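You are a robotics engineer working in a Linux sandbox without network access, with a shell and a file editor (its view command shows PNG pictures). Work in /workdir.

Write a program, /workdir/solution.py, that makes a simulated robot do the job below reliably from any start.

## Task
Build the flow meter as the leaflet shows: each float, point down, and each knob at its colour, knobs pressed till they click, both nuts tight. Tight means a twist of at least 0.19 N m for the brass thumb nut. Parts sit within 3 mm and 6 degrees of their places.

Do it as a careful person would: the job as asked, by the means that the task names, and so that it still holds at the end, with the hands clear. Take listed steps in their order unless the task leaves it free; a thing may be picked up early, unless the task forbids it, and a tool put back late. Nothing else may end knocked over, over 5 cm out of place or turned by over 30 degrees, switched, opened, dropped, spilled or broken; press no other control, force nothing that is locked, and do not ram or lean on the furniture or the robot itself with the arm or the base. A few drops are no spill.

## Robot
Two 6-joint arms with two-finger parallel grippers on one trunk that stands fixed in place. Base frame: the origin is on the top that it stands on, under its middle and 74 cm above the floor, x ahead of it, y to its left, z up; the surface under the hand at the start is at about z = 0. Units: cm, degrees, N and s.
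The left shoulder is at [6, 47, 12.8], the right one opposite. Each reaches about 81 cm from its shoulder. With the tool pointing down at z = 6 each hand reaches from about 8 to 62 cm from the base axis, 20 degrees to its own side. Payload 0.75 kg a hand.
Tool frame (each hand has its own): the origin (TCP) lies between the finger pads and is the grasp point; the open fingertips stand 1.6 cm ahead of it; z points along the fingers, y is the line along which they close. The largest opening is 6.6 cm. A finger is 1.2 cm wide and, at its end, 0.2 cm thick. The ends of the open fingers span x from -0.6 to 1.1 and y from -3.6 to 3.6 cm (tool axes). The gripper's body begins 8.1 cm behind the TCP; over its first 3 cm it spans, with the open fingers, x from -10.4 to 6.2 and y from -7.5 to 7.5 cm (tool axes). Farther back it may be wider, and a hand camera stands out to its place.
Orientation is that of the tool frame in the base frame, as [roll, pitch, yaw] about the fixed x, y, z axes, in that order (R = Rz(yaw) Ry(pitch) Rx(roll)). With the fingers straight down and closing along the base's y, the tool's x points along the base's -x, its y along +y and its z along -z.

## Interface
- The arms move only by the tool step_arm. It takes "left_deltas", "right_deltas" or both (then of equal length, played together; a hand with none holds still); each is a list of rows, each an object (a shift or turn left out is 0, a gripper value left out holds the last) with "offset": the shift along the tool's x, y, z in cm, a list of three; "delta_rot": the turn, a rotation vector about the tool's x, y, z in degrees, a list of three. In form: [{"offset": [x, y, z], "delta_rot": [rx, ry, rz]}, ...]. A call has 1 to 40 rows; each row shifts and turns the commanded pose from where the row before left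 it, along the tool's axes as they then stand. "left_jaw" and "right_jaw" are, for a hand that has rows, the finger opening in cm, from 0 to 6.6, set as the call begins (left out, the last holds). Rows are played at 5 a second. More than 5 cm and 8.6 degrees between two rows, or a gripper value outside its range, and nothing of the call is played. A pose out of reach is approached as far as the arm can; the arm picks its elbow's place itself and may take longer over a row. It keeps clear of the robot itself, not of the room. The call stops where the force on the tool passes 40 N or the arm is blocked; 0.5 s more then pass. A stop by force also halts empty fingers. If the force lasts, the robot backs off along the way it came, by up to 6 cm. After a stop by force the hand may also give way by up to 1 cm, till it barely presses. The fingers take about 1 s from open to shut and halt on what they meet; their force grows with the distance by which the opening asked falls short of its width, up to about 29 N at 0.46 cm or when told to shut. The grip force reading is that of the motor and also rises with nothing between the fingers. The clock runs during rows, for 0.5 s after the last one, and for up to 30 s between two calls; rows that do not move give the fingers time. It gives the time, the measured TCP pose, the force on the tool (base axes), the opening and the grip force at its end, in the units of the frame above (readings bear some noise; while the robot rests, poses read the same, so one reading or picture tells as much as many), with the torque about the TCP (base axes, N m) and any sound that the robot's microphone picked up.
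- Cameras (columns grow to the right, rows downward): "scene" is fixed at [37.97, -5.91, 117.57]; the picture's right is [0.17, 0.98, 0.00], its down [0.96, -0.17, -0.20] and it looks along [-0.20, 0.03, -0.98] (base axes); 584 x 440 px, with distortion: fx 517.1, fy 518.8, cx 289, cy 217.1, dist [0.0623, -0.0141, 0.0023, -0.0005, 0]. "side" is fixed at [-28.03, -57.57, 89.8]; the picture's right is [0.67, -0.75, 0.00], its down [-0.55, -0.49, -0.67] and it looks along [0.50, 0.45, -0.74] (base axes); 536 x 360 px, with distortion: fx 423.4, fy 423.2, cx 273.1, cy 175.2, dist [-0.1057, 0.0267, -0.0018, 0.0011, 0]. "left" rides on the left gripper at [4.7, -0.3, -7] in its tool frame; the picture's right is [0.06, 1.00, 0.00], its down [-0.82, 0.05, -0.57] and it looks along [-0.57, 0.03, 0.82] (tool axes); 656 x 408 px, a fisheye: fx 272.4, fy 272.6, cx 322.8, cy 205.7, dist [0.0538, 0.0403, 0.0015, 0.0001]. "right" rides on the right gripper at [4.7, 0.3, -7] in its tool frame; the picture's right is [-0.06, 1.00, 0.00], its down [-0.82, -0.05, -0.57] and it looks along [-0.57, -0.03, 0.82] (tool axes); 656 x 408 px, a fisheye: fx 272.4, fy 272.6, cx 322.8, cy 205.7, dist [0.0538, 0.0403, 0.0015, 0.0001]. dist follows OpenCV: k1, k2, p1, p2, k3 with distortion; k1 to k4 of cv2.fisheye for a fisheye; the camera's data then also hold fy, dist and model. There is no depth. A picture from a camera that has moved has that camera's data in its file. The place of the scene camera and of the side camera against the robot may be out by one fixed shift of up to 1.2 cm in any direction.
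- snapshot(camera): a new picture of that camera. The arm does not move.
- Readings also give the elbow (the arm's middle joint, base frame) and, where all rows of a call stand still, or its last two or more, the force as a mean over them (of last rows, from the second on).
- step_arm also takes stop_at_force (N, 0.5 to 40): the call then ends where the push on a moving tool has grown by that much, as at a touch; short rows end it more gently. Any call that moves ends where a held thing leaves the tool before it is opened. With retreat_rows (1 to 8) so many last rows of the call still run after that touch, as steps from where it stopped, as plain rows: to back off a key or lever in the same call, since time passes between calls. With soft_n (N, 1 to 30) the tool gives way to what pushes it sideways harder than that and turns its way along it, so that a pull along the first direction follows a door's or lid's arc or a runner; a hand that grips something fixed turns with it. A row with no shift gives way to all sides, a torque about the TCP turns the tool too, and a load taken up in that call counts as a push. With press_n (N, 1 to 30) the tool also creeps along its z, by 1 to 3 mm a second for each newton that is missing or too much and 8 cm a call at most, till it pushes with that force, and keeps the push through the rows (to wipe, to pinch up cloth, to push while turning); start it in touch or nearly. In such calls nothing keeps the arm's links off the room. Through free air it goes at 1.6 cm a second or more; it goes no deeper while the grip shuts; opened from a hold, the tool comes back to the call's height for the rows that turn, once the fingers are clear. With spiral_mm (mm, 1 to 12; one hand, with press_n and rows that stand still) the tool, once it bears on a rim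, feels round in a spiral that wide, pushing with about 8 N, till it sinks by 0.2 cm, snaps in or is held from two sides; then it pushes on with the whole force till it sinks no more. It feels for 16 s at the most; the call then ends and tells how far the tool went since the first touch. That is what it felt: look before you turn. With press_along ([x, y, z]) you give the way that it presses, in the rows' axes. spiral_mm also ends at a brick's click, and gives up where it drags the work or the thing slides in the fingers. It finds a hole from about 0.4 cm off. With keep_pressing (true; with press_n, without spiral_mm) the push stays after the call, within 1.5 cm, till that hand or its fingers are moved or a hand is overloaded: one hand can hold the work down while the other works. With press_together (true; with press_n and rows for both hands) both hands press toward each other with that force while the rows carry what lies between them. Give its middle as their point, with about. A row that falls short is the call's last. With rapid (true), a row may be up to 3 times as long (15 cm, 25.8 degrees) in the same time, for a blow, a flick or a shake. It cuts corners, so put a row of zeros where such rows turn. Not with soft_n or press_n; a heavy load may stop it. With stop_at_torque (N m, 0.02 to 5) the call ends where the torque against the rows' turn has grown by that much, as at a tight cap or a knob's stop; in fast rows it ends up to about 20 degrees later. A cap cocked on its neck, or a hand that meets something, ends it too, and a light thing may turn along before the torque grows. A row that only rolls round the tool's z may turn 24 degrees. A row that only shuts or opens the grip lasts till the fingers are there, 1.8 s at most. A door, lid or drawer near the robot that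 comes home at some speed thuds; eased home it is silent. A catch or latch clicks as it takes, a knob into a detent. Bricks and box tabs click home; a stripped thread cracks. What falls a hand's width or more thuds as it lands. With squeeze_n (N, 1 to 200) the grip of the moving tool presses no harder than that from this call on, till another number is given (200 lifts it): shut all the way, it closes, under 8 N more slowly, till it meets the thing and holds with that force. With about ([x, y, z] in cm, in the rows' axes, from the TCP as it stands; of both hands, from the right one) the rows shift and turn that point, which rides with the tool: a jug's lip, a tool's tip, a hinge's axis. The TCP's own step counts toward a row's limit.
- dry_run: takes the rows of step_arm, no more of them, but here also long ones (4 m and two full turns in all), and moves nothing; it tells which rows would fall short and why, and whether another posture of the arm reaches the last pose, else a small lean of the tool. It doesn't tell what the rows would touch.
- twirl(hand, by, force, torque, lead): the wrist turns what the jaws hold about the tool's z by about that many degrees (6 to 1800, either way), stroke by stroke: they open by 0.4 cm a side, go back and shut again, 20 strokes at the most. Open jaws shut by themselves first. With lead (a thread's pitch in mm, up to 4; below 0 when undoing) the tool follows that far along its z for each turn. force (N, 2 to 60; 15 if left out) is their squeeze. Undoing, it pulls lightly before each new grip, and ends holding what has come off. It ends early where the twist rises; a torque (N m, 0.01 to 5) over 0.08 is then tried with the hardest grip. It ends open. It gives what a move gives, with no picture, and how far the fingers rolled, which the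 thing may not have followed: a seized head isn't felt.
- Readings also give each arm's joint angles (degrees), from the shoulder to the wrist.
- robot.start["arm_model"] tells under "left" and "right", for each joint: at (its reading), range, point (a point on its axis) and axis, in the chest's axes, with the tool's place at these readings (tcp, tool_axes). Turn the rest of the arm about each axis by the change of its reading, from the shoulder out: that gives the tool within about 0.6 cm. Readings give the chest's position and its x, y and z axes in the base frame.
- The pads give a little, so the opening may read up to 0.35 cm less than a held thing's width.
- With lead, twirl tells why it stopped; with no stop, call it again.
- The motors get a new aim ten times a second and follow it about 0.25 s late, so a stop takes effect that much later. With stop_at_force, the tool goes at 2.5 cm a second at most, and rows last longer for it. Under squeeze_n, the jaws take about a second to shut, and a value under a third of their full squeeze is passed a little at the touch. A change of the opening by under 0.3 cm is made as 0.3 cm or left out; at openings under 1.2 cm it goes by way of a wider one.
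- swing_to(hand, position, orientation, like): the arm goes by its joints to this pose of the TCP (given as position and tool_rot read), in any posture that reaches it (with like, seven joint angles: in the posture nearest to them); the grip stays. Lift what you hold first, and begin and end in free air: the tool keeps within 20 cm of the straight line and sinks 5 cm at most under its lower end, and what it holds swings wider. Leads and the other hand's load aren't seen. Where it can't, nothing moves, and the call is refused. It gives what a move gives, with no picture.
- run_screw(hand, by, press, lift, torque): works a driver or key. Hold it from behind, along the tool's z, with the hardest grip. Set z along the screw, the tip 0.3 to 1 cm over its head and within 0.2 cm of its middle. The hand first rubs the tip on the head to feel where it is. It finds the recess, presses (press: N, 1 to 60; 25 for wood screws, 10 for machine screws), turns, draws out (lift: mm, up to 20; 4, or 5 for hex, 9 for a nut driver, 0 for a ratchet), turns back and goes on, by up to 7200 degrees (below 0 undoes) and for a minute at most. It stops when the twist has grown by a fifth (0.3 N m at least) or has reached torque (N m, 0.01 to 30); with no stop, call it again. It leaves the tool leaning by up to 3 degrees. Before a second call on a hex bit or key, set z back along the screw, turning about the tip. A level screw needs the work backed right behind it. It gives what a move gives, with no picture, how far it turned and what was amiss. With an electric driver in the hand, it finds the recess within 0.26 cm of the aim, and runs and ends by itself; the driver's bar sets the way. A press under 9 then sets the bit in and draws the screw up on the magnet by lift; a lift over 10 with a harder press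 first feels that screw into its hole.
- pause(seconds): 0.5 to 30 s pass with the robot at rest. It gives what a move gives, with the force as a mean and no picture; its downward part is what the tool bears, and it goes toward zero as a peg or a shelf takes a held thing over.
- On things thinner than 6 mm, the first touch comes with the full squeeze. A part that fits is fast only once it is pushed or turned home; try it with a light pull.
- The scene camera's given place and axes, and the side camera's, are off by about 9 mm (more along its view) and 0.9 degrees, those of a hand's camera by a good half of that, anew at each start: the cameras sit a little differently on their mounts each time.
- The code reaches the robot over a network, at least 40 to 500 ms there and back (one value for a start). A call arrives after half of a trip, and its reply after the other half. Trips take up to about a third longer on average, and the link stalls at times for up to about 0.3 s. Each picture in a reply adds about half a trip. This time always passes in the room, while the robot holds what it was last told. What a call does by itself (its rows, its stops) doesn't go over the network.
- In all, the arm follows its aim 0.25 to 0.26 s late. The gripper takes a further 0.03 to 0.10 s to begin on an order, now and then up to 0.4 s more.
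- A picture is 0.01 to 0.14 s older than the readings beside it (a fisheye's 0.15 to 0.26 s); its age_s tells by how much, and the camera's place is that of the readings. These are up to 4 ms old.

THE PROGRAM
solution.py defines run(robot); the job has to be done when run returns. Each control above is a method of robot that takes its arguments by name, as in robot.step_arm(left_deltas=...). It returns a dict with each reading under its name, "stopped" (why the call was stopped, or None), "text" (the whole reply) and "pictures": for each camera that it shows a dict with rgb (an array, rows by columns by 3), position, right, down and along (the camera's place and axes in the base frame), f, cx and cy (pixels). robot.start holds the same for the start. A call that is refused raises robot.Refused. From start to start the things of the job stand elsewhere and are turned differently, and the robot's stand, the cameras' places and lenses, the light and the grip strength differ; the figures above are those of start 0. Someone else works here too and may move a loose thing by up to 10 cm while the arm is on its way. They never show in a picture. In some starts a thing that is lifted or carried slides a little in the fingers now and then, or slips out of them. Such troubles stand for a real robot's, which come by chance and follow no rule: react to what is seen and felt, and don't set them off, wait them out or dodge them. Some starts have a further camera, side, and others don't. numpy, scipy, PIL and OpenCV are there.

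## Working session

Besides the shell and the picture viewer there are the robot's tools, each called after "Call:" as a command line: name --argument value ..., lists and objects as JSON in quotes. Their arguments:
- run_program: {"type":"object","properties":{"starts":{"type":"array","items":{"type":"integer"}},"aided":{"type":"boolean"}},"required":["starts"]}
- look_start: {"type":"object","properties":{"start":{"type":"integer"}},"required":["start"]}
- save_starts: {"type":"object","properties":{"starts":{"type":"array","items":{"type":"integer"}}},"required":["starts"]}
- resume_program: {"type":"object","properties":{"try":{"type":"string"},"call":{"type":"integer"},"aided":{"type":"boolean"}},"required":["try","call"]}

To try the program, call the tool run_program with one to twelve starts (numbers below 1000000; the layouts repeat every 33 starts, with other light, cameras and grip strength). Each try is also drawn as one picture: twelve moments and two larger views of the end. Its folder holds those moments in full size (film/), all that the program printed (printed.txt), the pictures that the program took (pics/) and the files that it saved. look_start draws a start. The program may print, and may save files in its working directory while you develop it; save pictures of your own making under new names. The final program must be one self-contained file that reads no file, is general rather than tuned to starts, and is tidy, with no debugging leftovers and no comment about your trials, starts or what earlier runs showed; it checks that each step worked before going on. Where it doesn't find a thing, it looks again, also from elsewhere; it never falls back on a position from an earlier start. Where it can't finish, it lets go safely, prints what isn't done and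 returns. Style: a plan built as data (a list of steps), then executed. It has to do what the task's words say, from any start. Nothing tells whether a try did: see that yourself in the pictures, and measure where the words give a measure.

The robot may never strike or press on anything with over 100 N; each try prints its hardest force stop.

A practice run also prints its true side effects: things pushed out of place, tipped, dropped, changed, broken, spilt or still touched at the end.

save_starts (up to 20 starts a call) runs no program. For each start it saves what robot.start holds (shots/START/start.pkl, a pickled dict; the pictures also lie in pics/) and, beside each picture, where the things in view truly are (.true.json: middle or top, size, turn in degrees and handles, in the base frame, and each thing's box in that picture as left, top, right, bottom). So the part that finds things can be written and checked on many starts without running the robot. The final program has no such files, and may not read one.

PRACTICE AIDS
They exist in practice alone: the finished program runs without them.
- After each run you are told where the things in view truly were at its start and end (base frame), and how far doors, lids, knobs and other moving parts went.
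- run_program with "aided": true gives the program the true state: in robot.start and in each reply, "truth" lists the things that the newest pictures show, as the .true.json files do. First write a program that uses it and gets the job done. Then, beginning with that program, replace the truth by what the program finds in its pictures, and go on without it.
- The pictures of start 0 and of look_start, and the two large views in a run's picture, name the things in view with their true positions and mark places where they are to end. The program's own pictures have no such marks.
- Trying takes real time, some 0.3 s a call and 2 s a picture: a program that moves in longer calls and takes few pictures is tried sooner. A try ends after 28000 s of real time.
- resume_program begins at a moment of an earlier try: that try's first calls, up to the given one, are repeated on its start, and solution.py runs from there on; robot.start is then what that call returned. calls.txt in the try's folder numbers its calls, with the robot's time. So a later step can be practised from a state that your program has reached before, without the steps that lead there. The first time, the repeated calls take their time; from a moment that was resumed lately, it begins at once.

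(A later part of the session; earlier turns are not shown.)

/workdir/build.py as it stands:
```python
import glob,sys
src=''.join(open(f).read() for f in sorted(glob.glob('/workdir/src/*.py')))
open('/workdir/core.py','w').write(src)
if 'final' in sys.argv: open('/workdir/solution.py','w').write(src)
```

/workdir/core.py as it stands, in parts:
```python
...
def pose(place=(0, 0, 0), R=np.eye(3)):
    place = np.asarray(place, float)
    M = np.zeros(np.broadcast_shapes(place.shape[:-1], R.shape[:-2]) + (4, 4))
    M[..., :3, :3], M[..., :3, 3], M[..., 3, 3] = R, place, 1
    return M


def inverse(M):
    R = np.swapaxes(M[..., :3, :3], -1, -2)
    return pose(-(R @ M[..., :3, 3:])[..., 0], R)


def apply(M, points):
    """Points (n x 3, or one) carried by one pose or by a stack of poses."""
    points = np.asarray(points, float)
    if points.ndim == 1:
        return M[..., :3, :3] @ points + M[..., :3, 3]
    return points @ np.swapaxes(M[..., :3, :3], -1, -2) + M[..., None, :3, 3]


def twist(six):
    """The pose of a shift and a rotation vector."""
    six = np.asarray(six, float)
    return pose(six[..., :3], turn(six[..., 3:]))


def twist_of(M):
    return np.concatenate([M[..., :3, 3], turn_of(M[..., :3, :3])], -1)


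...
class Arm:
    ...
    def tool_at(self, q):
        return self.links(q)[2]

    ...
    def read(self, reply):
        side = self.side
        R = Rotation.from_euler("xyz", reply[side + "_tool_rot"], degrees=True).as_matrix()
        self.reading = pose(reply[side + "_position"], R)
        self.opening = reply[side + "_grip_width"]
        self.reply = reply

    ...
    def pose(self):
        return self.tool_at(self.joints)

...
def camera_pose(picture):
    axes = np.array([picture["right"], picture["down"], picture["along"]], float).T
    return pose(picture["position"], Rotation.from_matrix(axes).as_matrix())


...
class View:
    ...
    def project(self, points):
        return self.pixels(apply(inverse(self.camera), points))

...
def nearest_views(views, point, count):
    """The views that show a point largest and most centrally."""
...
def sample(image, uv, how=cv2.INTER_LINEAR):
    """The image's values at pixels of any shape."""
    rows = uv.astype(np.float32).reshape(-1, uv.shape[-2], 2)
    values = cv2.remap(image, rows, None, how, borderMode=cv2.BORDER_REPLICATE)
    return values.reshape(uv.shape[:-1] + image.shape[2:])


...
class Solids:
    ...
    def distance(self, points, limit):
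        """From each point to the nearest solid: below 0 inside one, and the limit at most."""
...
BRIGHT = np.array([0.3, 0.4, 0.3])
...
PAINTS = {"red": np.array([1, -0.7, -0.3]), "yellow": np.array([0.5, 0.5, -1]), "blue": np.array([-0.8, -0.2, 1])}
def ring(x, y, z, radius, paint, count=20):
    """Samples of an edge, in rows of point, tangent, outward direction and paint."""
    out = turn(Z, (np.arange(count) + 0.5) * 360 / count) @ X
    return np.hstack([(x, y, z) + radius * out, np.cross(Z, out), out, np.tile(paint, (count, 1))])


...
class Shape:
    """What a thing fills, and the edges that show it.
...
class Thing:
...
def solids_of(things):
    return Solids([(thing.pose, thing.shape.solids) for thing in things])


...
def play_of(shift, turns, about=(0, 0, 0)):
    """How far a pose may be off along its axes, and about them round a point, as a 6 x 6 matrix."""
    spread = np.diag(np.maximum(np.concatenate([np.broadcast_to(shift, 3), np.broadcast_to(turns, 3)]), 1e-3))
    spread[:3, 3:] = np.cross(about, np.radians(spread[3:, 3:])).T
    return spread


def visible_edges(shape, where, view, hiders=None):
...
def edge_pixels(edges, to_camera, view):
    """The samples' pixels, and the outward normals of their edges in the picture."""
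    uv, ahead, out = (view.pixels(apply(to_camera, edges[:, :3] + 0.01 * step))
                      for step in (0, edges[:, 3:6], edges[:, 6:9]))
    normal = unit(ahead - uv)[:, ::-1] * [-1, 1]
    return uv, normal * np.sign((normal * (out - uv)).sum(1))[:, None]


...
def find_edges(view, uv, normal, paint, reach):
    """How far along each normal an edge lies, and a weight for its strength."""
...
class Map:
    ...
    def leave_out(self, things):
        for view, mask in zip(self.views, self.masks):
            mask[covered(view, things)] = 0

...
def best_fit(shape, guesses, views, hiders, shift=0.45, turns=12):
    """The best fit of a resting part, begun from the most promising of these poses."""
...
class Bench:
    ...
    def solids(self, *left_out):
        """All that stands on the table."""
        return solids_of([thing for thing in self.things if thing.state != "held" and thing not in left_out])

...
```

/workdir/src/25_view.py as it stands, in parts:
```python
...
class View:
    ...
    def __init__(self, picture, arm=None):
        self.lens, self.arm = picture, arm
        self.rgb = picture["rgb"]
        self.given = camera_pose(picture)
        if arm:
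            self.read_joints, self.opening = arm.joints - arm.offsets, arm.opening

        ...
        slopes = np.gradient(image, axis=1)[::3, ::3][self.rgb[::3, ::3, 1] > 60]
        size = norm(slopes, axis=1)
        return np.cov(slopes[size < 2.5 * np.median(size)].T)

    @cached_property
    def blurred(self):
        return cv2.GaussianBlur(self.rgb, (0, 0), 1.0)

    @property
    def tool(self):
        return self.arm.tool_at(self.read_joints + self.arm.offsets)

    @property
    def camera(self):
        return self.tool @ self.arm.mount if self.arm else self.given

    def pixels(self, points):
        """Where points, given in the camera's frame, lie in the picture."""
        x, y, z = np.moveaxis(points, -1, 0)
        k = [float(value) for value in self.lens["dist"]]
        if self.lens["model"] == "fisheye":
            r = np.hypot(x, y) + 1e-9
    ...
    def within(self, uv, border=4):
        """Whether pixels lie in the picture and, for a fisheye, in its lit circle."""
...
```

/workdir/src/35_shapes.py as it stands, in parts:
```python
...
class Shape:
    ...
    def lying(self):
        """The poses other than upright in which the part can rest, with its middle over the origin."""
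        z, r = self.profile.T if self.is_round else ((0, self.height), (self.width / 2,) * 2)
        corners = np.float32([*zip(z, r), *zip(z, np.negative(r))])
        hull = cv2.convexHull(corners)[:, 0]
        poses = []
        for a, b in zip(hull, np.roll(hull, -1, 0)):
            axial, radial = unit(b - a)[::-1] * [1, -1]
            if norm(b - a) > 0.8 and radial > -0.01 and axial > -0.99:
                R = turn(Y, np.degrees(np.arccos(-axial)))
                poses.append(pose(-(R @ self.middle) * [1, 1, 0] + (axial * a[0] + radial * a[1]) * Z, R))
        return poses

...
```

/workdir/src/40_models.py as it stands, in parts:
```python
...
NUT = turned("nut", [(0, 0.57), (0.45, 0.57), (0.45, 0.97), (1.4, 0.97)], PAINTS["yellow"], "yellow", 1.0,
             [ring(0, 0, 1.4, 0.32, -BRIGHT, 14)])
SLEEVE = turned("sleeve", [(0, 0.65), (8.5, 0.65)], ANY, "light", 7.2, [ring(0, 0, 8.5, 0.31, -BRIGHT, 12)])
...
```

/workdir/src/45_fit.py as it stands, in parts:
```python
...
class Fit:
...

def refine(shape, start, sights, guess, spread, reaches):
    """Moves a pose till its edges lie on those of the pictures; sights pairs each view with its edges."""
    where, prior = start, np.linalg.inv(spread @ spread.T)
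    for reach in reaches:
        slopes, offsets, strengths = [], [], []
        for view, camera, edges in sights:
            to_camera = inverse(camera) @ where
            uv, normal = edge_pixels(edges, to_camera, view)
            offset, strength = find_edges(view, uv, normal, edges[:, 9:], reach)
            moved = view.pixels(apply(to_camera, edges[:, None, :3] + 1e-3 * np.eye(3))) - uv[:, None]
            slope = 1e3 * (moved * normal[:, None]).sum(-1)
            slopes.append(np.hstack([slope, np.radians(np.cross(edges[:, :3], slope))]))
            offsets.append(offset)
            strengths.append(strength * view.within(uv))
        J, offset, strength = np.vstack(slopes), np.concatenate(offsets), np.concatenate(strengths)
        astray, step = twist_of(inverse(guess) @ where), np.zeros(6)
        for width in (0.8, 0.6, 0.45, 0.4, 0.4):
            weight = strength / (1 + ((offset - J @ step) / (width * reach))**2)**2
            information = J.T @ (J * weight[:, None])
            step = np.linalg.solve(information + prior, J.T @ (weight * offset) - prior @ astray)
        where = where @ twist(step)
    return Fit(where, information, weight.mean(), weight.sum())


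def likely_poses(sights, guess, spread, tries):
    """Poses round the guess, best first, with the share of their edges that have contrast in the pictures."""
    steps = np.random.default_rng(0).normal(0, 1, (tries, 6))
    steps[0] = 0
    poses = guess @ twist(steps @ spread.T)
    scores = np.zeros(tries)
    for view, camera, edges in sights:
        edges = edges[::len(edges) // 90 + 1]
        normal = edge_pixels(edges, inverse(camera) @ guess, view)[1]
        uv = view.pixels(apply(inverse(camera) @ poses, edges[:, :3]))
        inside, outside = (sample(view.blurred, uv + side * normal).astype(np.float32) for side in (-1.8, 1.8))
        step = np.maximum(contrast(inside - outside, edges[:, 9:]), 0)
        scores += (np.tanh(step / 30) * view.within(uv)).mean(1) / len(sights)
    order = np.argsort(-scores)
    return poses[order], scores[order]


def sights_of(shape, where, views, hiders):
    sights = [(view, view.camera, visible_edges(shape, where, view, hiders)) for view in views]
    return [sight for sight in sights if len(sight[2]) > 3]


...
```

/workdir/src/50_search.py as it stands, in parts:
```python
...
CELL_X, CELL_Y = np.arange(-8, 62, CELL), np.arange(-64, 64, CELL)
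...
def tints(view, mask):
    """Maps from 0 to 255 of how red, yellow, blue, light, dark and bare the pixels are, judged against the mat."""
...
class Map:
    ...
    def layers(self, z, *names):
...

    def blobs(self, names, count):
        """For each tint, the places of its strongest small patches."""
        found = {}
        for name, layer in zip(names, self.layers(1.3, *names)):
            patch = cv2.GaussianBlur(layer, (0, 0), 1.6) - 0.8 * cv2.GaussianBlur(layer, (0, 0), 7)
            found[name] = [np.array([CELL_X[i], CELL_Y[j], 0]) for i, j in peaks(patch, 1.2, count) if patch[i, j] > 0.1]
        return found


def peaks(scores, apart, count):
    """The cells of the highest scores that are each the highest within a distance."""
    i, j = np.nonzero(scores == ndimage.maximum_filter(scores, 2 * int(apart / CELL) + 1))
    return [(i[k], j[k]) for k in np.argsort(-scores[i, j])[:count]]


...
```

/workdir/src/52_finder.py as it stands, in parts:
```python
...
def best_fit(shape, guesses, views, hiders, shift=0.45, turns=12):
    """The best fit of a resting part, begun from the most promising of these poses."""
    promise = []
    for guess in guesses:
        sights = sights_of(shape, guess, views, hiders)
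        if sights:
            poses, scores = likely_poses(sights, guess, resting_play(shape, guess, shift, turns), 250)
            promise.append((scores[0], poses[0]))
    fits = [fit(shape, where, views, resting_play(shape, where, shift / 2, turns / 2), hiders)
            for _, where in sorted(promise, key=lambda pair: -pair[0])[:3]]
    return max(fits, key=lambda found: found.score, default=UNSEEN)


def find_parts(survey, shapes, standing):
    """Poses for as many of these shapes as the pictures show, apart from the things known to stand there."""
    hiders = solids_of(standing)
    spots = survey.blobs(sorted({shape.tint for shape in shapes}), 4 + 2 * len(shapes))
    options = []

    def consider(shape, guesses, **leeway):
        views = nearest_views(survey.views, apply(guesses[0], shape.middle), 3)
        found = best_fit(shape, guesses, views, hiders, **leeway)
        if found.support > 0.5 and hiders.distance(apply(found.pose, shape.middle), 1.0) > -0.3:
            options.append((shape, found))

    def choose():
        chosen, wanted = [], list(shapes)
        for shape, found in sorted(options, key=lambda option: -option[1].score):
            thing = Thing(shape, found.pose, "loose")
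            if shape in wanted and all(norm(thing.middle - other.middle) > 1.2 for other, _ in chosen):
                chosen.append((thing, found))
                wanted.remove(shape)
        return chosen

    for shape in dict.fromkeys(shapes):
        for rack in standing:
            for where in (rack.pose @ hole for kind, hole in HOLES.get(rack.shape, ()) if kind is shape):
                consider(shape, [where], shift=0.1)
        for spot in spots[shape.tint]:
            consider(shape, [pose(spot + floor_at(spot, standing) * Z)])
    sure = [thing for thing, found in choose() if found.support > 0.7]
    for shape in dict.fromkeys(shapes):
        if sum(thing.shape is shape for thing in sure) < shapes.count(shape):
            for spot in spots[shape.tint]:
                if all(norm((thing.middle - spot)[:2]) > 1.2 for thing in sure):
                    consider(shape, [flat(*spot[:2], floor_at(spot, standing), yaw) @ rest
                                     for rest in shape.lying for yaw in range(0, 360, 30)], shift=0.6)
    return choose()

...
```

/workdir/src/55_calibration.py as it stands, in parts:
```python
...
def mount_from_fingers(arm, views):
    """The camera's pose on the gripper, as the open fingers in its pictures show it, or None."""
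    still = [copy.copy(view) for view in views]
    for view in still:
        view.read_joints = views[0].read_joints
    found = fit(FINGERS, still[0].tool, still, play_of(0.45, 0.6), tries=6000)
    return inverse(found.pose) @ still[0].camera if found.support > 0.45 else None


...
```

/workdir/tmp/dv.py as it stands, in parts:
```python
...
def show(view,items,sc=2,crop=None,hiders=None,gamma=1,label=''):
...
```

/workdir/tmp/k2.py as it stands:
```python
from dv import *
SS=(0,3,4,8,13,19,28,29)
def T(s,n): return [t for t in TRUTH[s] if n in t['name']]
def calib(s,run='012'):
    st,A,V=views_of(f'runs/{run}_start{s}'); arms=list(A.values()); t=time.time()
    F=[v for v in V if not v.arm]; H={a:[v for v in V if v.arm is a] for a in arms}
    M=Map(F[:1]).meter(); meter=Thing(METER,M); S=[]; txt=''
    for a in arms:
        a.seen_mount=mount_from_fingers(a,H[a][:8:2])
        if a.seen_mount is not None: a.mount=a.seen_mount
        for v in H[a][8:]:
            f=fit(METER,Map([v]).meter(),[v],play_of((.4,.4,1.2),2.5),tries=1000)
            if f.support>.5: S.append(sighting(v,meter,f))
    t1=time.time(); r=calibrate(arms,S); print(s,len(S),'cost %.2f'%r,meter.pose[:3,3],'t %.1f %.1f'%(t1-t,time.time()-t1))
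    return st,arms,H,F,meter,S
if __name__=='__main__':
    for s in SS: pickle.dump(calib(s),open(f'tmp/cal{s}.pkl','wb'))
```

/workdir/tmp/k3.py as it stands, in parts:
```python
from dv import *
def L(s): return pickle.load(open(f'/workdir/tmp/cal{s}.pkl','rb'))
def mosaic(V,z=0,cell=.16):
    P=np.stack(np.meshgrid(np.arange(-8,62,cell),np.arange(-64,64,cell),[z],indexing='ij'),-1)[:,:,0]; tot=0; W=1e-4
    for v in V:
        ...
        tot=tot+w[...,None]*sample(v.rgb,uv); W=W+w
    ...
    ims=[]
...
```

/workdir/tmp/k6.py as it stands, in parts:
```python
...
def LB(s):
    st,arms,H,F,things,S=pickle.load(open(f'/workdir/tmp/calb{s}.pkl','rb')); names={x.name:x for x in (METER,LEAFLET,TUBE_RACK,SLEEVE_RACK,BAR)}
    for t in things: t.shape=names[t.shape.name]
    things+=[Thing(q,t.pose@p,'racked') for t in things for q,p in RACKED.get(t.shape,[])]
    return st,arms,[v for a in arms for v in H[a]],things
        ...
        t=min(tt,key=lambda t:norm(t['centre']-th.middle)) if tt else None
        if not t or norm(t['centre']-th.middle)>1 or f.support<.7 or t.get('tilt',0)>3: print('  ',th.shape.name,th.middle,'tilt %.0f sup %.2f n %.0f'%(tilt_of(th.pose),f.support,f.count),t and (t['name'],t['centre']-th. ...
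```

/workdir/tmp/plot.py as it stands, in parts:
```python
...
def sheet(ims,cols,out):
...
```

View /workdir/tmp/a.png

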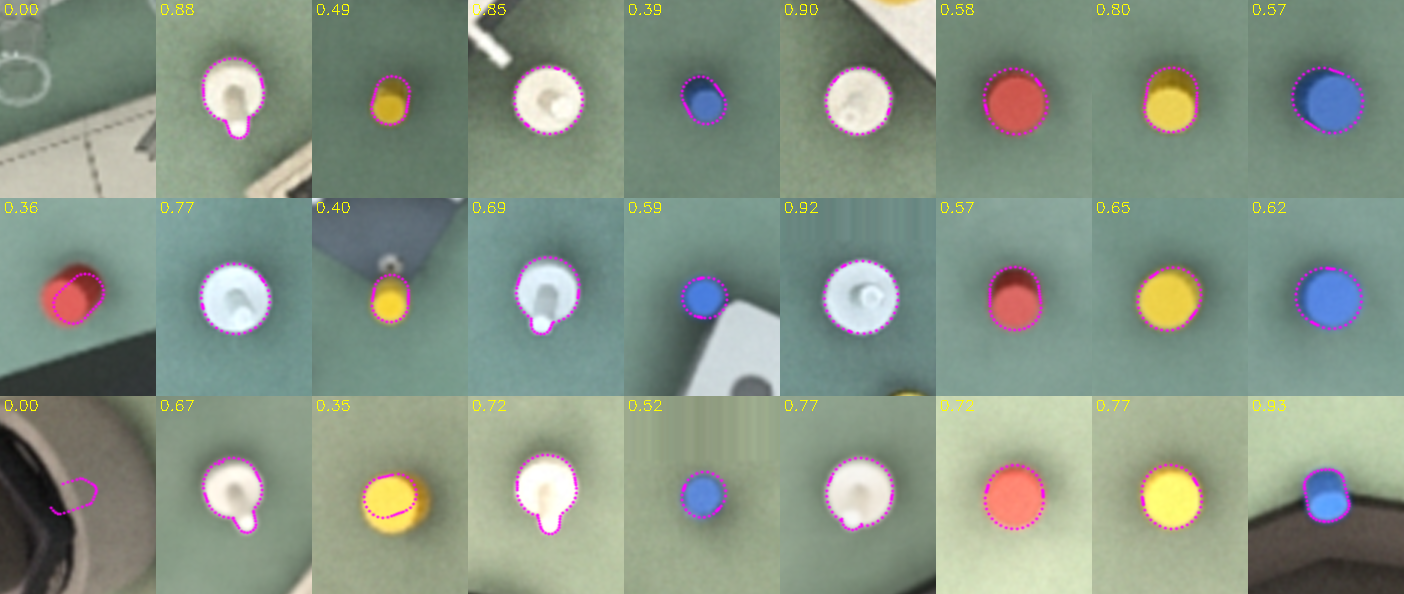

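```bash
cd /workdir; python3 - <<'E'
p='src/45_fit.py'; s=open(p).read()
s=s.replace('''    return Fit(where, information, weight.mean(), weight.sum())''','''    agreement = strength / (1 + ((offset - J @ step) / 1.2)**2)**2
    return Fit(where, information, agreement.mean(), agreement.sum())''')
open(p,'w').write(s)
p='src/35_shapes.py'; s=open(p).read()
s=s.replace("radial > -0.01 and axial > -0.99","radial > 0.5")
s=s.replace("The poses other than upright in which the part can rest","The poses in which the part can rest on its side")
open(p,'w').write(s)
p='src/50_search.py'; s=open(p).read()
a=s.index('    def blobs'); b=s.index('def peaks')
s=s[:a]+'''    def blobs(self, tint, count):
        """The places of the strongest small patches of a tint."""
        layer = self.layers(1.3, tint)[0]
        patch = cv2.GaussianBlur(layer, (0, 0), 1.6) - 0.8 * cv2.GaussianBlur(layer, (0, 0), 7)
        return [np.array([CELL_X[i], CELL_Y[j], 0]) for i, j in peaks(patch, 1.2, count) if patch[i, j] > 0.1]


'''+s[b:]
open(p,'w').write(s)
p='src/52_finder.py'; s=open(p).read()
s=s.replace("    spots = survey.blobs(sorted({shape.tint for shape in shapes}), 4 + 2 * len(shapes))\n","    tints = [shape.tint for shape in shapes]\n    spots = {tint: survey.blobs(tint, 4 + tints.count(tint)) for tint in set(tints)}\n")
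s=s.replace("found.support > 0.5 and","found.support > 0.55 and").replace("found.support > 0.7]","found.support > 0.68]")
s=s.replace("[:3]]\n    return max(fits","[:1 + len(guesses) // 8]]\n    return max(fits")
s=s.replace("    tints = [shape.tint for shape in shapes]\n    spots = {tint: survey.blobs(tint, 4 + tints.count(tint)) for tint in set(tints)}","    sought = [shape.tint for shape in shapes]\n    spots = {tint: survey.blobs(tint, 4 + sought.count(tint)) for tint in set(sought)}")
open(p,'w').write(s)
E
python3 build.py; sed -i 's/f.support<.7 or/f.support<.75 or/' tmp/k6.py; python3 -m cProfile -s cumtime tmp/k6.py > tmp/o.txt; grep -n -B200 'function calls' tmp/o.txt | cut -c1-170 | tail -n +8;  grep -A32 'Ordered by' tmp/o.txt | cut -c1-130
```

```text
8-0 10 11.3 s
9-   nut [ 32.45 -49.57   0.71] tilt 0 sup 0.67 n 110 None
10-   red knob [10.77 13.76  1.02] tilt 0 sup 0.70 n 92 ('red valve knob', array([-0.77,  0.04, -0.12]), 0)
11-   yellow float [ 22.1  -53.     0.69] tilt 75 sup 0.74 n 80 ('yellow float', array([ 7.5 , 69.3 ,  0.41]), 0)
12-   blue float [29.7  36.99  1.15] tilt 0 sup 0.68 n 73 ('blue float', array([-0.9 ,  0.01, -0.05]), 0)
13-   blue knob [21.46 31.73  1.01] tilt 0 sup 0.61 n 73 ('blue valve knob', array([-0.86, -0.03, -0.11]), 0)
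14-   red float [37.92 25.26  2.62] tilt 0 sup 0.58 n 61 ('red float', array([-0.92,  0.14, -0.02]), 0)
15-3 11 13.1 s
16-   stopper [ 18.47 -40.73   1.23] tilt 90 sup 0.82 n 159 ('outlet stopper', array([ 0.13,  0.13, -0.13]), 90)
17-   nut [ 21.55 -33.92   0.75] tilt 0 sup 0.74 n 117 None
18-   blue knob [24.23 14.31  0.85] tilt 1 sup 0.74 n 97 ('blue valve knob', array([-0.03,  0.09,  0.05]), 0)
19-   nut [ 47.75 -37.96   0.61] tilt 0 sup 0.62 n 103 None
20-   blue float [26.37 33.66  1.11] tilt 0 sup 0.72 n 77 ('blue float', array([-0.07,  0.14, -0.01]), 0)
21-   red float [26.46 25.25  1.13] tilt 0 sup 0.71 n 77 ('red float', array([-0.06,  0.15, -0.03]), 0)
22-4 11 5.9 s
23-   nut [ 22.54 -41.79   0.73] tilt 0 sup 0.81 n 136 None
24-   nut [ 26.05 -30.68   0.74] tilt 0 sup 0.72 n 115 None
25-   yellow float [24.42 24.12  1.24] tilt 0 sup 0.75 n 85 ('yellow float', array([ 0.18,  0.18, -0.14]), 0)
26-   blue float [24.73 33.6   1.17] tilt 0 sup 0.70 n 76 ('blue float', array([ 0.17,  0.2 , -0.07]), 0)
27-   red float [35.42 25.35  2.63] tilt 0 sup 0.60 n 65 ('red float', array([ 0.18,  0.25, -0.03]), 0)
28-8 10 7.2 s
29-   nut [ 16.44 -36.56   0.67] tilt 0 sup 0.71 n 131 None
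30-   nut [ 26.51 -40.83   0.81] tilt 0 sup 0.73 n 116 None
31-   blue knob [ 9.74 28.11  1.  ] tilt 0 sup 0.71 n 94 ('blue valve knob', array([ 0.26, -0.01, -0.1 ]), 0)
32-   yellow knob [-0.17 25.64  0.92] tilt 0 sup 0.69 n 93 ('yellow valve knob', array([ 0.27,  0.06, -0.02]), 0)
33-   yellow float [15.76 11.68  1.71] tilt 0 sup 0.71 n 76 ('yellow float', array([ 0.14, -0.08, -0.01]), 0)
34-   blue float [16.02 32.3   1.17] tilt 0 sup 0.65 n 63 ('blue float', array([ 0.28, -0.1 , -0.07]), 0)
35-13 10 8.6 s
36-   nut [ 35.02 -39.4    0.72] tilt 0 sup 0.69 n 109 None
37-   red float [26.81 27.08  2.62] tilt 1 sup 0.69 n 75 ('yellow float', array([ 0.29,  0.02, -0.02]), 0)
38-   blue float [20.45 46.34  1.16] tilt 0 sup 0.65 n 75 ('blue float', array([ 0.35, -0.04, -0.06]), 0)
39-   yellow float [  9.71 -32.92   0.65] tilt 95 sup 0.60 n 73 ('yellow float', array([17.39, 60.02,  1.95]), 0)
40-19 11 14.0 s
41-   stopper [41.16 -0.93  1.08] tilt 92 sup 0.87 n 183 ('outlet stopper', array([0.54, 0.23, 0.02]), 90)
42-   red knob [31.73 26.55  0.9 ] tilt 1 sup 0.74 n 98 ('red valve knob', array([0.67, 0.25, 0.  ]), 0)
43-   nut [ 24.87 -29.73   0.75] tilt 0 sup 0.66 n 105 None
44-   nut [ 27.15 -33.89   0.75] tilt 0 sup 0.66 n 104 None
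45-   yellow float [38.47 22.77  1.18] tilt 0 sup 0.71 n 78 ('yellow float', array([ 0.73,  0.13, -0.08]), 0)
46-   blue float [31.43 44.38  2.69] tilt 1 sup 0.62 n 63 ('blue float', array([ 0.67,  0.12, -0.09]), 0)
47-28 11 12.7 s
48-   stopper [ 20.08 -39.44   1.73] tilt 68 sup 0.90 n 159 ('outlet stopper', array([ 0.22, -0.06, -0.13]), 68)
49-   nut [  6.16 -25.58   0.76] tilt 0 sup 0.76 n 127 None
50-   red knob [19.2  10.14  0.92] tilt 0 sup 0.73 n 97 ('red valve knob', array([-0.1 , -0.04, -0.02]), 0)
51-   yellow knob [17.53 29.9   1.03] tilt 0 sup 0.69 n 92 ('yellow valve knob', array([-0.33, -0.1 , -0.13]), 0)
52-   blue float [25.04 29.79  1.1 ] tilt 0 sup 0.71 n 77 ('blue float', array([-0.34,  0.01,  0.  ]), 0)
53-   nut [ 9.94 -4.56  0.77] tilt 0 sup 0.61 n 101 None
54-   yellow float [37.29 11.04  1.15] tilt 0 sup 0.71 n 77 ('yellow float', array([-0.19,  0.06, -0.05]), 0)
55-   red float [41.79 26.9   1.02] tilt 1 sup 0.64 n 46 ('red float', array([-0.29,  0.1 ,  0.08]), 0)
56-29 11 13.3 s
57-   stopper [14.07 -0.82  1.24] tilt 90 sup 0.90 n 196 ('outlet stopper', array([-0.07, -0.08, -0.14]), 90)
58-   nut [ 23.59 -17.65   0.66] tilt 0 sup 0.77 n 122 None
59-   nut [ 29.51 -32.9    0.68] tilt 1 sup 0.64 n 102 None
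60-   blue float [26.62 54.07  1.21] tilt 0 sup 0.72 n 82 ('blue float', array([-0.82,  0.03, -0.11]), 0)
61-   yellow float [24.97 36.21  1.11] tilt 0 sup 0.72 n 78 ('yellow float', array([-0.57,  0.09, -0.01]), 0)
62-   red float [27.25 43.52  1.18] tilt 0 sup 0.70 n 79 ('red float', array([-0.65,  0.08, -0.08]), 0)
63:         23812605 function calls (23748545 primitive calls) in 87.197 seconds
   Ordered by: cumulative time

   ncalls  tottime  percall  cumtime  percall filename:lineno(function)
    439/1    0.007    0.000   87.199   87.199 {built-in method builtins.exec}
        1    0.009    0.009   87.199   87.199 k6.py:1(<module>)
        8    0.015    0.002   75.800    9.475 core.py:1006(find_parts)
      431    0.009    0.000   66.449    0.154 core.py:1013(consider)
      431    0.032    0.000   62.325    0.145 core.py:993(best_fit)
      554    0.010    0.000   30.424    0.055 core.py:832(fit)
     2712    0.028    0.000   28.441    0.010 core.py:827(sights_of)
     8136    0.333    0.000   27.006    0.003 core.py:743(visible_edges)
     1108    0.937    0.001   19.369    0.017 core.py:785(refine)
     8136    1.813    0.000   18.309    0.002 core.py:581(outline)
     1604    0.948    0.001   13.633    0.008 core.py:810(likely_poses)
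     8136    2.811    0.000   12.888    0.002 core.py:606(silhouette)
     9954    1.182    0.000   11.498    0.001 core.py:769(find_edges)
70918/70364    0.055    0.000   10.398    0.000 {built-in method builtins.max}
     1108    0.004    0.000   10.333    0.009 core.py:838(<genexpr>)
    88493    6.163    0.000    9.006    0.000 core.py:302(pixels)
       32    0.004    0.000    8.998    0.281 core.py:951(blobs)
       32    0.937    0.029    8.828    0.276 core.py:915(layers)
        8    0.006    0.001    8.480    1.060 core.py:906(__init__)
   204874    2.324    0.000    7.612    0.000 _linalg.py:2623(norm)
   442533    7.496    0.000    7.496    0.000 {method 'reduce' of 'numpy.ufunc' objects}
    46218    0.109    0.000    7.382    0.000 core.py:298(camera)
    46218    0.106    0.000    7.273    0.000 core.py:294(tool)
    46218    0.069    0.000    7.166    0.000 core.py:148(tool_at)
    46218    1.414    0.000    7.098    0.000 core.py:137(links)
      240    5.117    0.021    6.587    0.027 core.py:883(tints)
   347444    1.589    0.000    5.557    0.000 numeric.py:1482(moveaxis)
   411489    4.700    0.000    5.382    0.000 core.py:32(turn)
    39118    0.826    0.000    5.369    0.000 core.py:516(ring)
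   208157    4.615    0.000    4.980    0.000 core.py:55(apply)
```

```bash
cd /workdir; cat > tmp/k8.py <<'E'
from k6 import *
ims=[]
for s in SS:
    st,arms,V,things=LB(s); hid=solids_of(things); m=Map(V); m.leave_out([Thing(Shape('',METER.solids[1:]),things[0].pose)]+things[1:])
    out=''
    L=[(NUT,b) for b in m.blobs('yellow',6) if b[1]<0][:2]
    for t in T(s,'knob')+T(s,'yellow float'):
        n=t['name'].split(); sh={'knob':KNOBS.get(n[0]),'float':FLOATS.get(n[0])}[n[-1]]; L.append((sh,np.array(t['centre'])-sh.middle+(things[0].pose[:3,3]-np.round(things[0].pose[:3,3]/5+[-.4,0,0])*5-[2,0,0])*[1,1,0]))
    for sh,b in L:
        vs=nearest_views(V,b,3); f=best_fit(sh,[pose(b)],vs,hid); v=vs[0]; f1=fit(sh,f.pose,[v],play_of(.12,.5),hid)
        e=visible_edges(sh,f1.pose,v,hid); uv,nm=edge_pixels(e,inverse(v.camera)@f1.pose,v); off,stg=find_edges(v,uv,nm,e[:,9:],2)
        top=sample(v.blurred,v.project(apply(f1.pose,ring(0,0,sh.height,sh.width*.3,ANY)[:,:3]))[None])[0].mean(0)
        out+=' | %s %.2f/%.2f off %.2f sd %.2f st %.2f'%(sh.name[:1]+sh.name[-2:],f.support,f1.support,np.median(off),off.std(),stg.mean())
        if sh.tint=='yellow': ims.append(show(v,[(sh,f1.pose)],.001,None) if 0 else cv2.resize(cv2.getRectSubPix(v.rgb[:,:,::-1].copy(),(40,40),tuple(v.project(apply(f1.pose,sh.middle)).tolist())),None,fx=4,fy=4,interpolation=cv2.INTER_CUBIC)); cv2.putText(ims[-1],str(top.round().astype(int)),(2,12),0,.45,(255,255,255))
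    print(s,out)
sheet(ims,8,'tmp/a.png')
E
python3 tmp/k8.py
```

```text
0  | nut 0.67/0.71 off -0.18 sd 1.25 st 0.87 | nut 0.55/0.54 off -0.66 sd 1.19 st 0.85 | rob 0.74/0.76 off -0.27 sd 0.41 st 1.00 | yob 0.78/0.93 off -0.16 sd 0.15 st 1.00 | bob 0.56/0.77 off -0.21 sd 0.44 st 1.00 | yat 0.66/0.76 off -0.46 sd 0.17 st 1.00
3  | nut 0.62/0.72 off -0.27 sd 0.98 st 0.94 | nut 0.74/0.87 off -0.28 sd 0.14 st 1.00 | rob 0.82/0.90 off -0.21 sd 0.19 st 1.00 | yob 0.83/0.94 off -0.04 sd 0.22 st 1.00 | bob 0.82/0.91 off -0.24 sd 0.08 st 1.00 | yat 0.76/0.77 off -0.26 sd 0.32 st 1.00
4  | nut 0.72/0.72 off -0.14 sd 1.22 st 0.89 | nut 0.81/0.84 off -0.26 sd 0.33 st 1.00 | rob 0.83/0.83 off -0.30 sd 0.21 st 1.00 | yob 0.79/0.89 off -0.26 sd 0.17 st 1.00 | bob 0.78/0.74 off -0.21 sd 0.55 st 1.00 | yat 0.72/0.73 off -0.36 sd 0.32 st 1.00
8  | nut 0.73/0.81 off -0.14 sd 0.52 st 1.00 | nut 0.71/0.79 off -0.39 sd 0.29 st 1.00 | rob 0.75/0.82 off -0.33 sd 0.19 st 1.00 | yob 0.74/0.83 off -0.34 sd 0.18 st 1.00 | bob 0.73/0.75 off -0.22 sd 0.51 st 1.00 | yat 0.71/0.67 off -0.57 sd 0.36 st 1.00
13  | nut 0.69/0.65 off -0.38 sd 1.38 st 0.81 | nut 0.51/0.69 off -0.32 sd 1.01 st 0.92 | rob 0.80/0.90 off 0.06 sd 0.29 st 1.00 | yob 0.84/0.92 off -0.10 sd 0.25 st 1.00 | bob 0.92/0.98 off -0.02 sd 0.13 st 1.00 | yat 0.62/0.61 off -0.52 sd 0.78 st 0.97
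19  | nut 0.66/0.72 off -0.20 sd 1.05 st 0.92 | nut 0.66/0.72 off -0.18 sd 1.25 st 0.87 | rob 0.74/0.88 off -0.24 sd 0.15 st 1.00 | yob 0.93/0.94 off -0.18 sd 0.10 st 1.00 | bob 0.82/0.86 off -0.28 sd 0.18 st 1.00 | yat 0.71/0.74 off -0.34 sd 0.35 st 1.00
28  | nut 0.61/0.63 off -0.42 sd 1.32 st 0.83 | nut 0.76/0.84 off -0.15 sd 0.36 st 1.00 | rob 0.76/0.81 off -0.33 sd 0.19 st 1.00 | yob 0.77/0.90 off -0.19 sd 0.21 st 1.00 | bob 0.79/0.82 off -0.35 sd 0.14 st 1.00 | yat 0.71/0.70 off -0.41 sd 0.34 st 1.00
29  | nut 0.77/0.96 off -0.11 sd 0.15 st 1.00 | nut 0.71/0.72 off -0.20 sd 1.17 st 0.89 | rob 0.92/0.94 off -0.14 sd 0.12 st 1.00 | yob 0.78/0.84 off -0.32 sd 0.21 st 1.00 | bob 0.79/0.76 off -0.21 sd 0.41 st 1.00 | yat 0.73/0.63 off -0.44 sd 0.61 st 1.00
```

View /workdir/tmp/a.png

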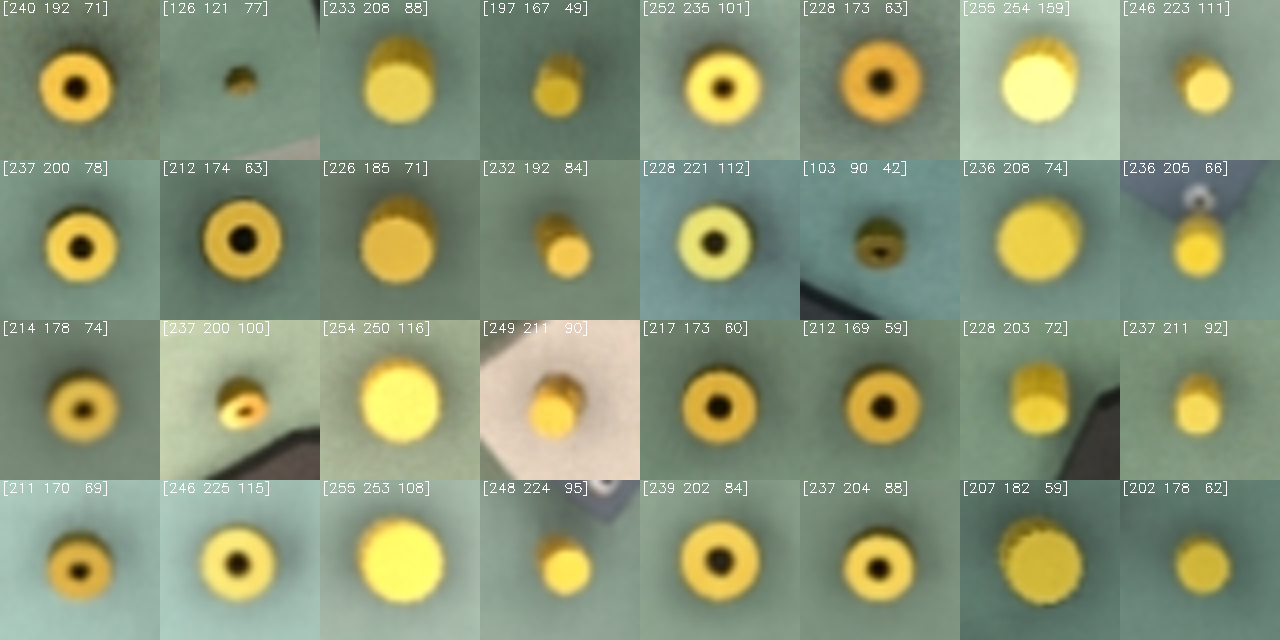

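```bash
cd /workdir; python3 - <<'E'
p='src/45_fit.py'; s=open(p).read()
a=s.index('def refine'); b=s.index('def likely_poses')
s=s[:a]+'''def refine(shape, start, sights, guess, spread, reaches):
    """Moves a pose till its edges lie on those of the pictures.

    Blur makes all edges seem a little farther in or out, which is a seventh unknown.
    """
    where, prior = start, np.diag([0, 0, 0, 0, 0, 0, 60.0])
    prior[:6, :6] = np.linalg.inv(spread @ spread.T)
    for reach in reaches:
        slopes, offsets, strengths = [], [], []
        for view, camera, edges in sights:
            to_camera = inverse(camera) @ where
            uv, normal = edge_pixels(edges, to_camera, view)
            offset, strength = find_edges(view, uv, normal, edges[:, 9:], reach)
            moved = view.pixels(apply(to_camera, edges[:, None, :3] + 1e-3 * np.eye(3))) - uv[:, None]
            slope = 1e3 * (moved * normal[:, None]).sum(-1)
            slopes.append(np.column_stack([slope, np.radians(np.cross(edges[:, :3], slope)), np.ones(len(uv))]))
            offsets.append(offset)
            strengths.append(strength * view.within(uv))
        J, offset, strength = np.vstack(slopes), np.concatenate(offsets), np.concatenate(strengths)
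        astray, step = np.append(twist_of(inverse(guess) @ where), 0), np.zeros(7)
        for width in (0.8, 0.6, 0.45, 0.4, 0.4):
            weight = strength / (1 + ((offset - J @ step) / (width * reach))**2)**2
            information = J.T @ (J * weight[:, None])
            step = np.linalg.solve(information + prior, J.T @ (weight * offset) - prior @ astray)
        where = where @ twist(step[:6])
    agreement = strength / (1 + ((offset - J @ step) / 1.2)**2)**2
    shared = np.outer(information[6, :6], information[6, :6]) / (information[6, 6] + prior[6, 6])
    return Fit(where, information[:6, :6] - shared, agreement.mean(), agreement.sum())


'''+s[b:]
open(p,'w').write(s)
p='src/25_view.py'; s=open(p).read()
s=s.replace('''    @property
    def tool(self):
        return self.arm.tool_at(self.read_joints + self.arm.offsets)
''','''    @property
    def tool(self):
        if self.known[0] is not self.arm.offsets:
            self.known = self.arm.offsets, self.arm.tool_at(self.read_joints + self.arm.offsets)
        return self.known[1]
''').replace("        self.given = camera_pose(picture)\n","        self.given, self.known = camera_pose(picture), (None, None)\n")
open(p,'w').write(s)
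p='src/55_calibration.py'; s=open(p).read()
s=s.replace("        view.read_joints = views[0].read_joints\n","        view.read_joints, view.known = views[0].read_joints, views[0].known\n")
open(p,'w').write(s)
p='src/50_search.py'; s=open(p).read()
s=s.replace('''    def blobs(self''','''    def tint_inside(self, shape, where, views, hiders):
        """How much of a part's tint the pictures have just within its outline, from 0 to 1."""
        values = [0.0]
        for view, camera, edges in sights_of(shape, where, views, hiders):
            uv, normal = edge_pixels(edges, inverse(camera) @ where, view)
            values += list(sample(self.tints[self.views.index(view)][shape.tint], uv - 2 * normal) / 255)
        return np.mean(values)

    def blobs(self''')
open(p,'w').write(s)
p='src/52_finder.py'; s=open(p).read()
s=s.replace('''        if found.support > 0.55 and hiders.distance(apply(found.pose, shape.middle), 1.0) > -0.3:
            options.append((shape, found))''','''        if found.support > 0.55 and survey.tint_inside(shape, found.pose, views, hiders) > 0.35:
            options.append((shape, found))''')
s=s.replace("key=lambda option: -option[1].score)","key=lambda option: -option[1].score * (3 + option[1].pose[2, 2]))")
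open(p,'w').write(s)
p='src/40_models.py'; s=open(p).read()
s=s.replace("[ring(0, 0, 1.4, 0.32, -BRIGHT, 14)])","[ring(0, 0, 1.4, 0.32, -BRIGHT, 16), ring(0, 0, 1.4, 0.97, PAINTS['yellow'], 30)])".replace("'",'"'))
open(p,'w').write(s)
E
python3 build.py; sed -i 's/    for t in things: t.shape/    for a in arms:\n        for v in H[a]: v.known=(None,None)\n    for t in things: t.shape/' tmp/k6.py; sed -i "s/tilt %.0f sup %.2f n %.0f'%(tilt_of(th.pose),f.support,f.count)/tilt %.0f sup %.2f n %.0f tint %.2f'%(tilt_of(th.pose),f.support,f.count,m.tint_inside(th.shape,th.pose,nearest_views(V,th.middle,3),solids_of(things)))/" tmp/k6.py; python3 tmp/k6.py | tail -n +8 | cut -c1-150
```

```text
0 10 7.6 s
   nut [ 32.45 -49.58   0.69] tilt 0 sup 0.75 n 195 tint 0.90 None
   nut [38.51 42.4   0.94] tilt 0 sup 0.61 n 150 tint 1.00 None
   blue knob [21.47 31.73  1.02] tilt 0 sup 0.62 n 75 tint 0.99 ('blue valve knob', array([-0.87, -0.03, -0.12]), 0)
3 11 10.1 s
   nut [ 21.55 -33.92   0.76] tilt 0 sup 0.84 n 215 tint 0.99 None
   nut [ 47.73 -37.97   0.62] tilt 0 sup 0.73 n 192 tint 1.00 None
   stopper [ 18.47 -40.73   1.23] tilt 90 sup 0.82 n 159 tint 0.99 ('outlet stopper', array([ 0.13,  0.13, -0.13]), 90)
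4 11 4.7 s
   nut [ 22.54 -41.8    0.72] tilt 0 sup 0.88 n 233 tint 0.88 None
   nut [ 26.05 -30.68   0.74] tilt 0 sup 0.81 n 207 tint 0.86 None
   red float [35.4  25.34  2.67] tilt 0 sup 0.72 n 78 tint 0.99 ('red float', array([ 0.2 ,  0.26, -0.07]), 0)
8 11 4.7 s
   nut [ 26.51 -40.83   0.83] tilt 0 sup 0.82 n 208 tint 0.97 None
   nut [ 16.45 -36.59   0.63] tilt 0 sup 0.74 n 210 tint 1.00 None
   yellow knob [-0.16 25.64  0.93] tilt 0 sup 0.74 n 99 tint 0.99 ('yellow valve knob', array([ 0.26,  0.06, -0.03]), 0)
   blue float [16.   32.29  1.18] tilt 0 sup 0.71 n 69 tint 0.99 ('blue float', array([ 0.3 , -0.09, -0.08]), 0)
   red float [19.31 24.68  2.63] tilt 1 sup 0.64 n 69 tint 0.98 ('red float', array([ 0.19, -0.08, -0.03]), 0)
13 10 5.4 s
   nut [ 35.02 -39.4    0.74] tilt 0 sup 0.80 n 205 tint 1.00 None
   yellow float [26.8  27.11  2.61] tilt 0 sup 0.71 n 76 tint 0.98 ('yellow float', array([ 0.3 , -0.01, -0.01]), 0)
   red float [26.4  32.58  2.61] tilt 1 sup 0.62 n 67 tint 0.99 ('red float', array([ 0.3 ,  0.02, -0.01]), 0)
19 11 10.5 s
   nut [ 27.14 -33.89   0.77] tilt 0 sup 0.78 n 199 tint 0.85 None
   nut [ 24.87 -29.74   0.77] tilt 0 sup 0.78 n 198 tint 0.87 None
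   stopper [41.16 -0.93  1.08] tilt 92 sup 0.87 n 183 tint 0.99 ('outlet stopper', array([0.54, 0.23, 0.02]), 90)
28 11 9.8 s
   nut [  6.17 -25.57   0.75] tilt 0 sup 0.84 n 221 tint 0.96 None
   nut [ 9.94 -4.56  0.79] tilt 0 sup 0.73 n 190 tint 0.97 None
   stopper [ 20.08 -39.44   1.73] tilt 68 sup 0.90 n 159 tint 0.99 ('outlet stopper', array([ 0.22, -0.06, -0.13]), 68)
   yellow knob [17.53 29.9   1.03] tilt 0 sup 0.70 n 92 tint 0.97 ('yellow valve knob', array([-0.33, -0.1 , -0.13]), 0)
   red float [41.8  26.88  1.03] tilt 1 sup 0.72 n 52 tint 0.98 ('red float', array([-0.3 ,  0.12,  0.07]), 0)
29 11 9.7 s
   nut [ 23.58 -17.66   0.65] tilt 0 sup 0.82 n 208 tint 0.95 None
   nut [ 29.49 -32.9    0.72] tilt 1 sup 0.74 n 190 tint 0.89 None
   stopper [14.07 -0.82  1.24] tilt 90 sup 0.90 n 198 tint 0.99 ('outlet stopper', array([-0.07, -0.08, -0.14]), 90)
```

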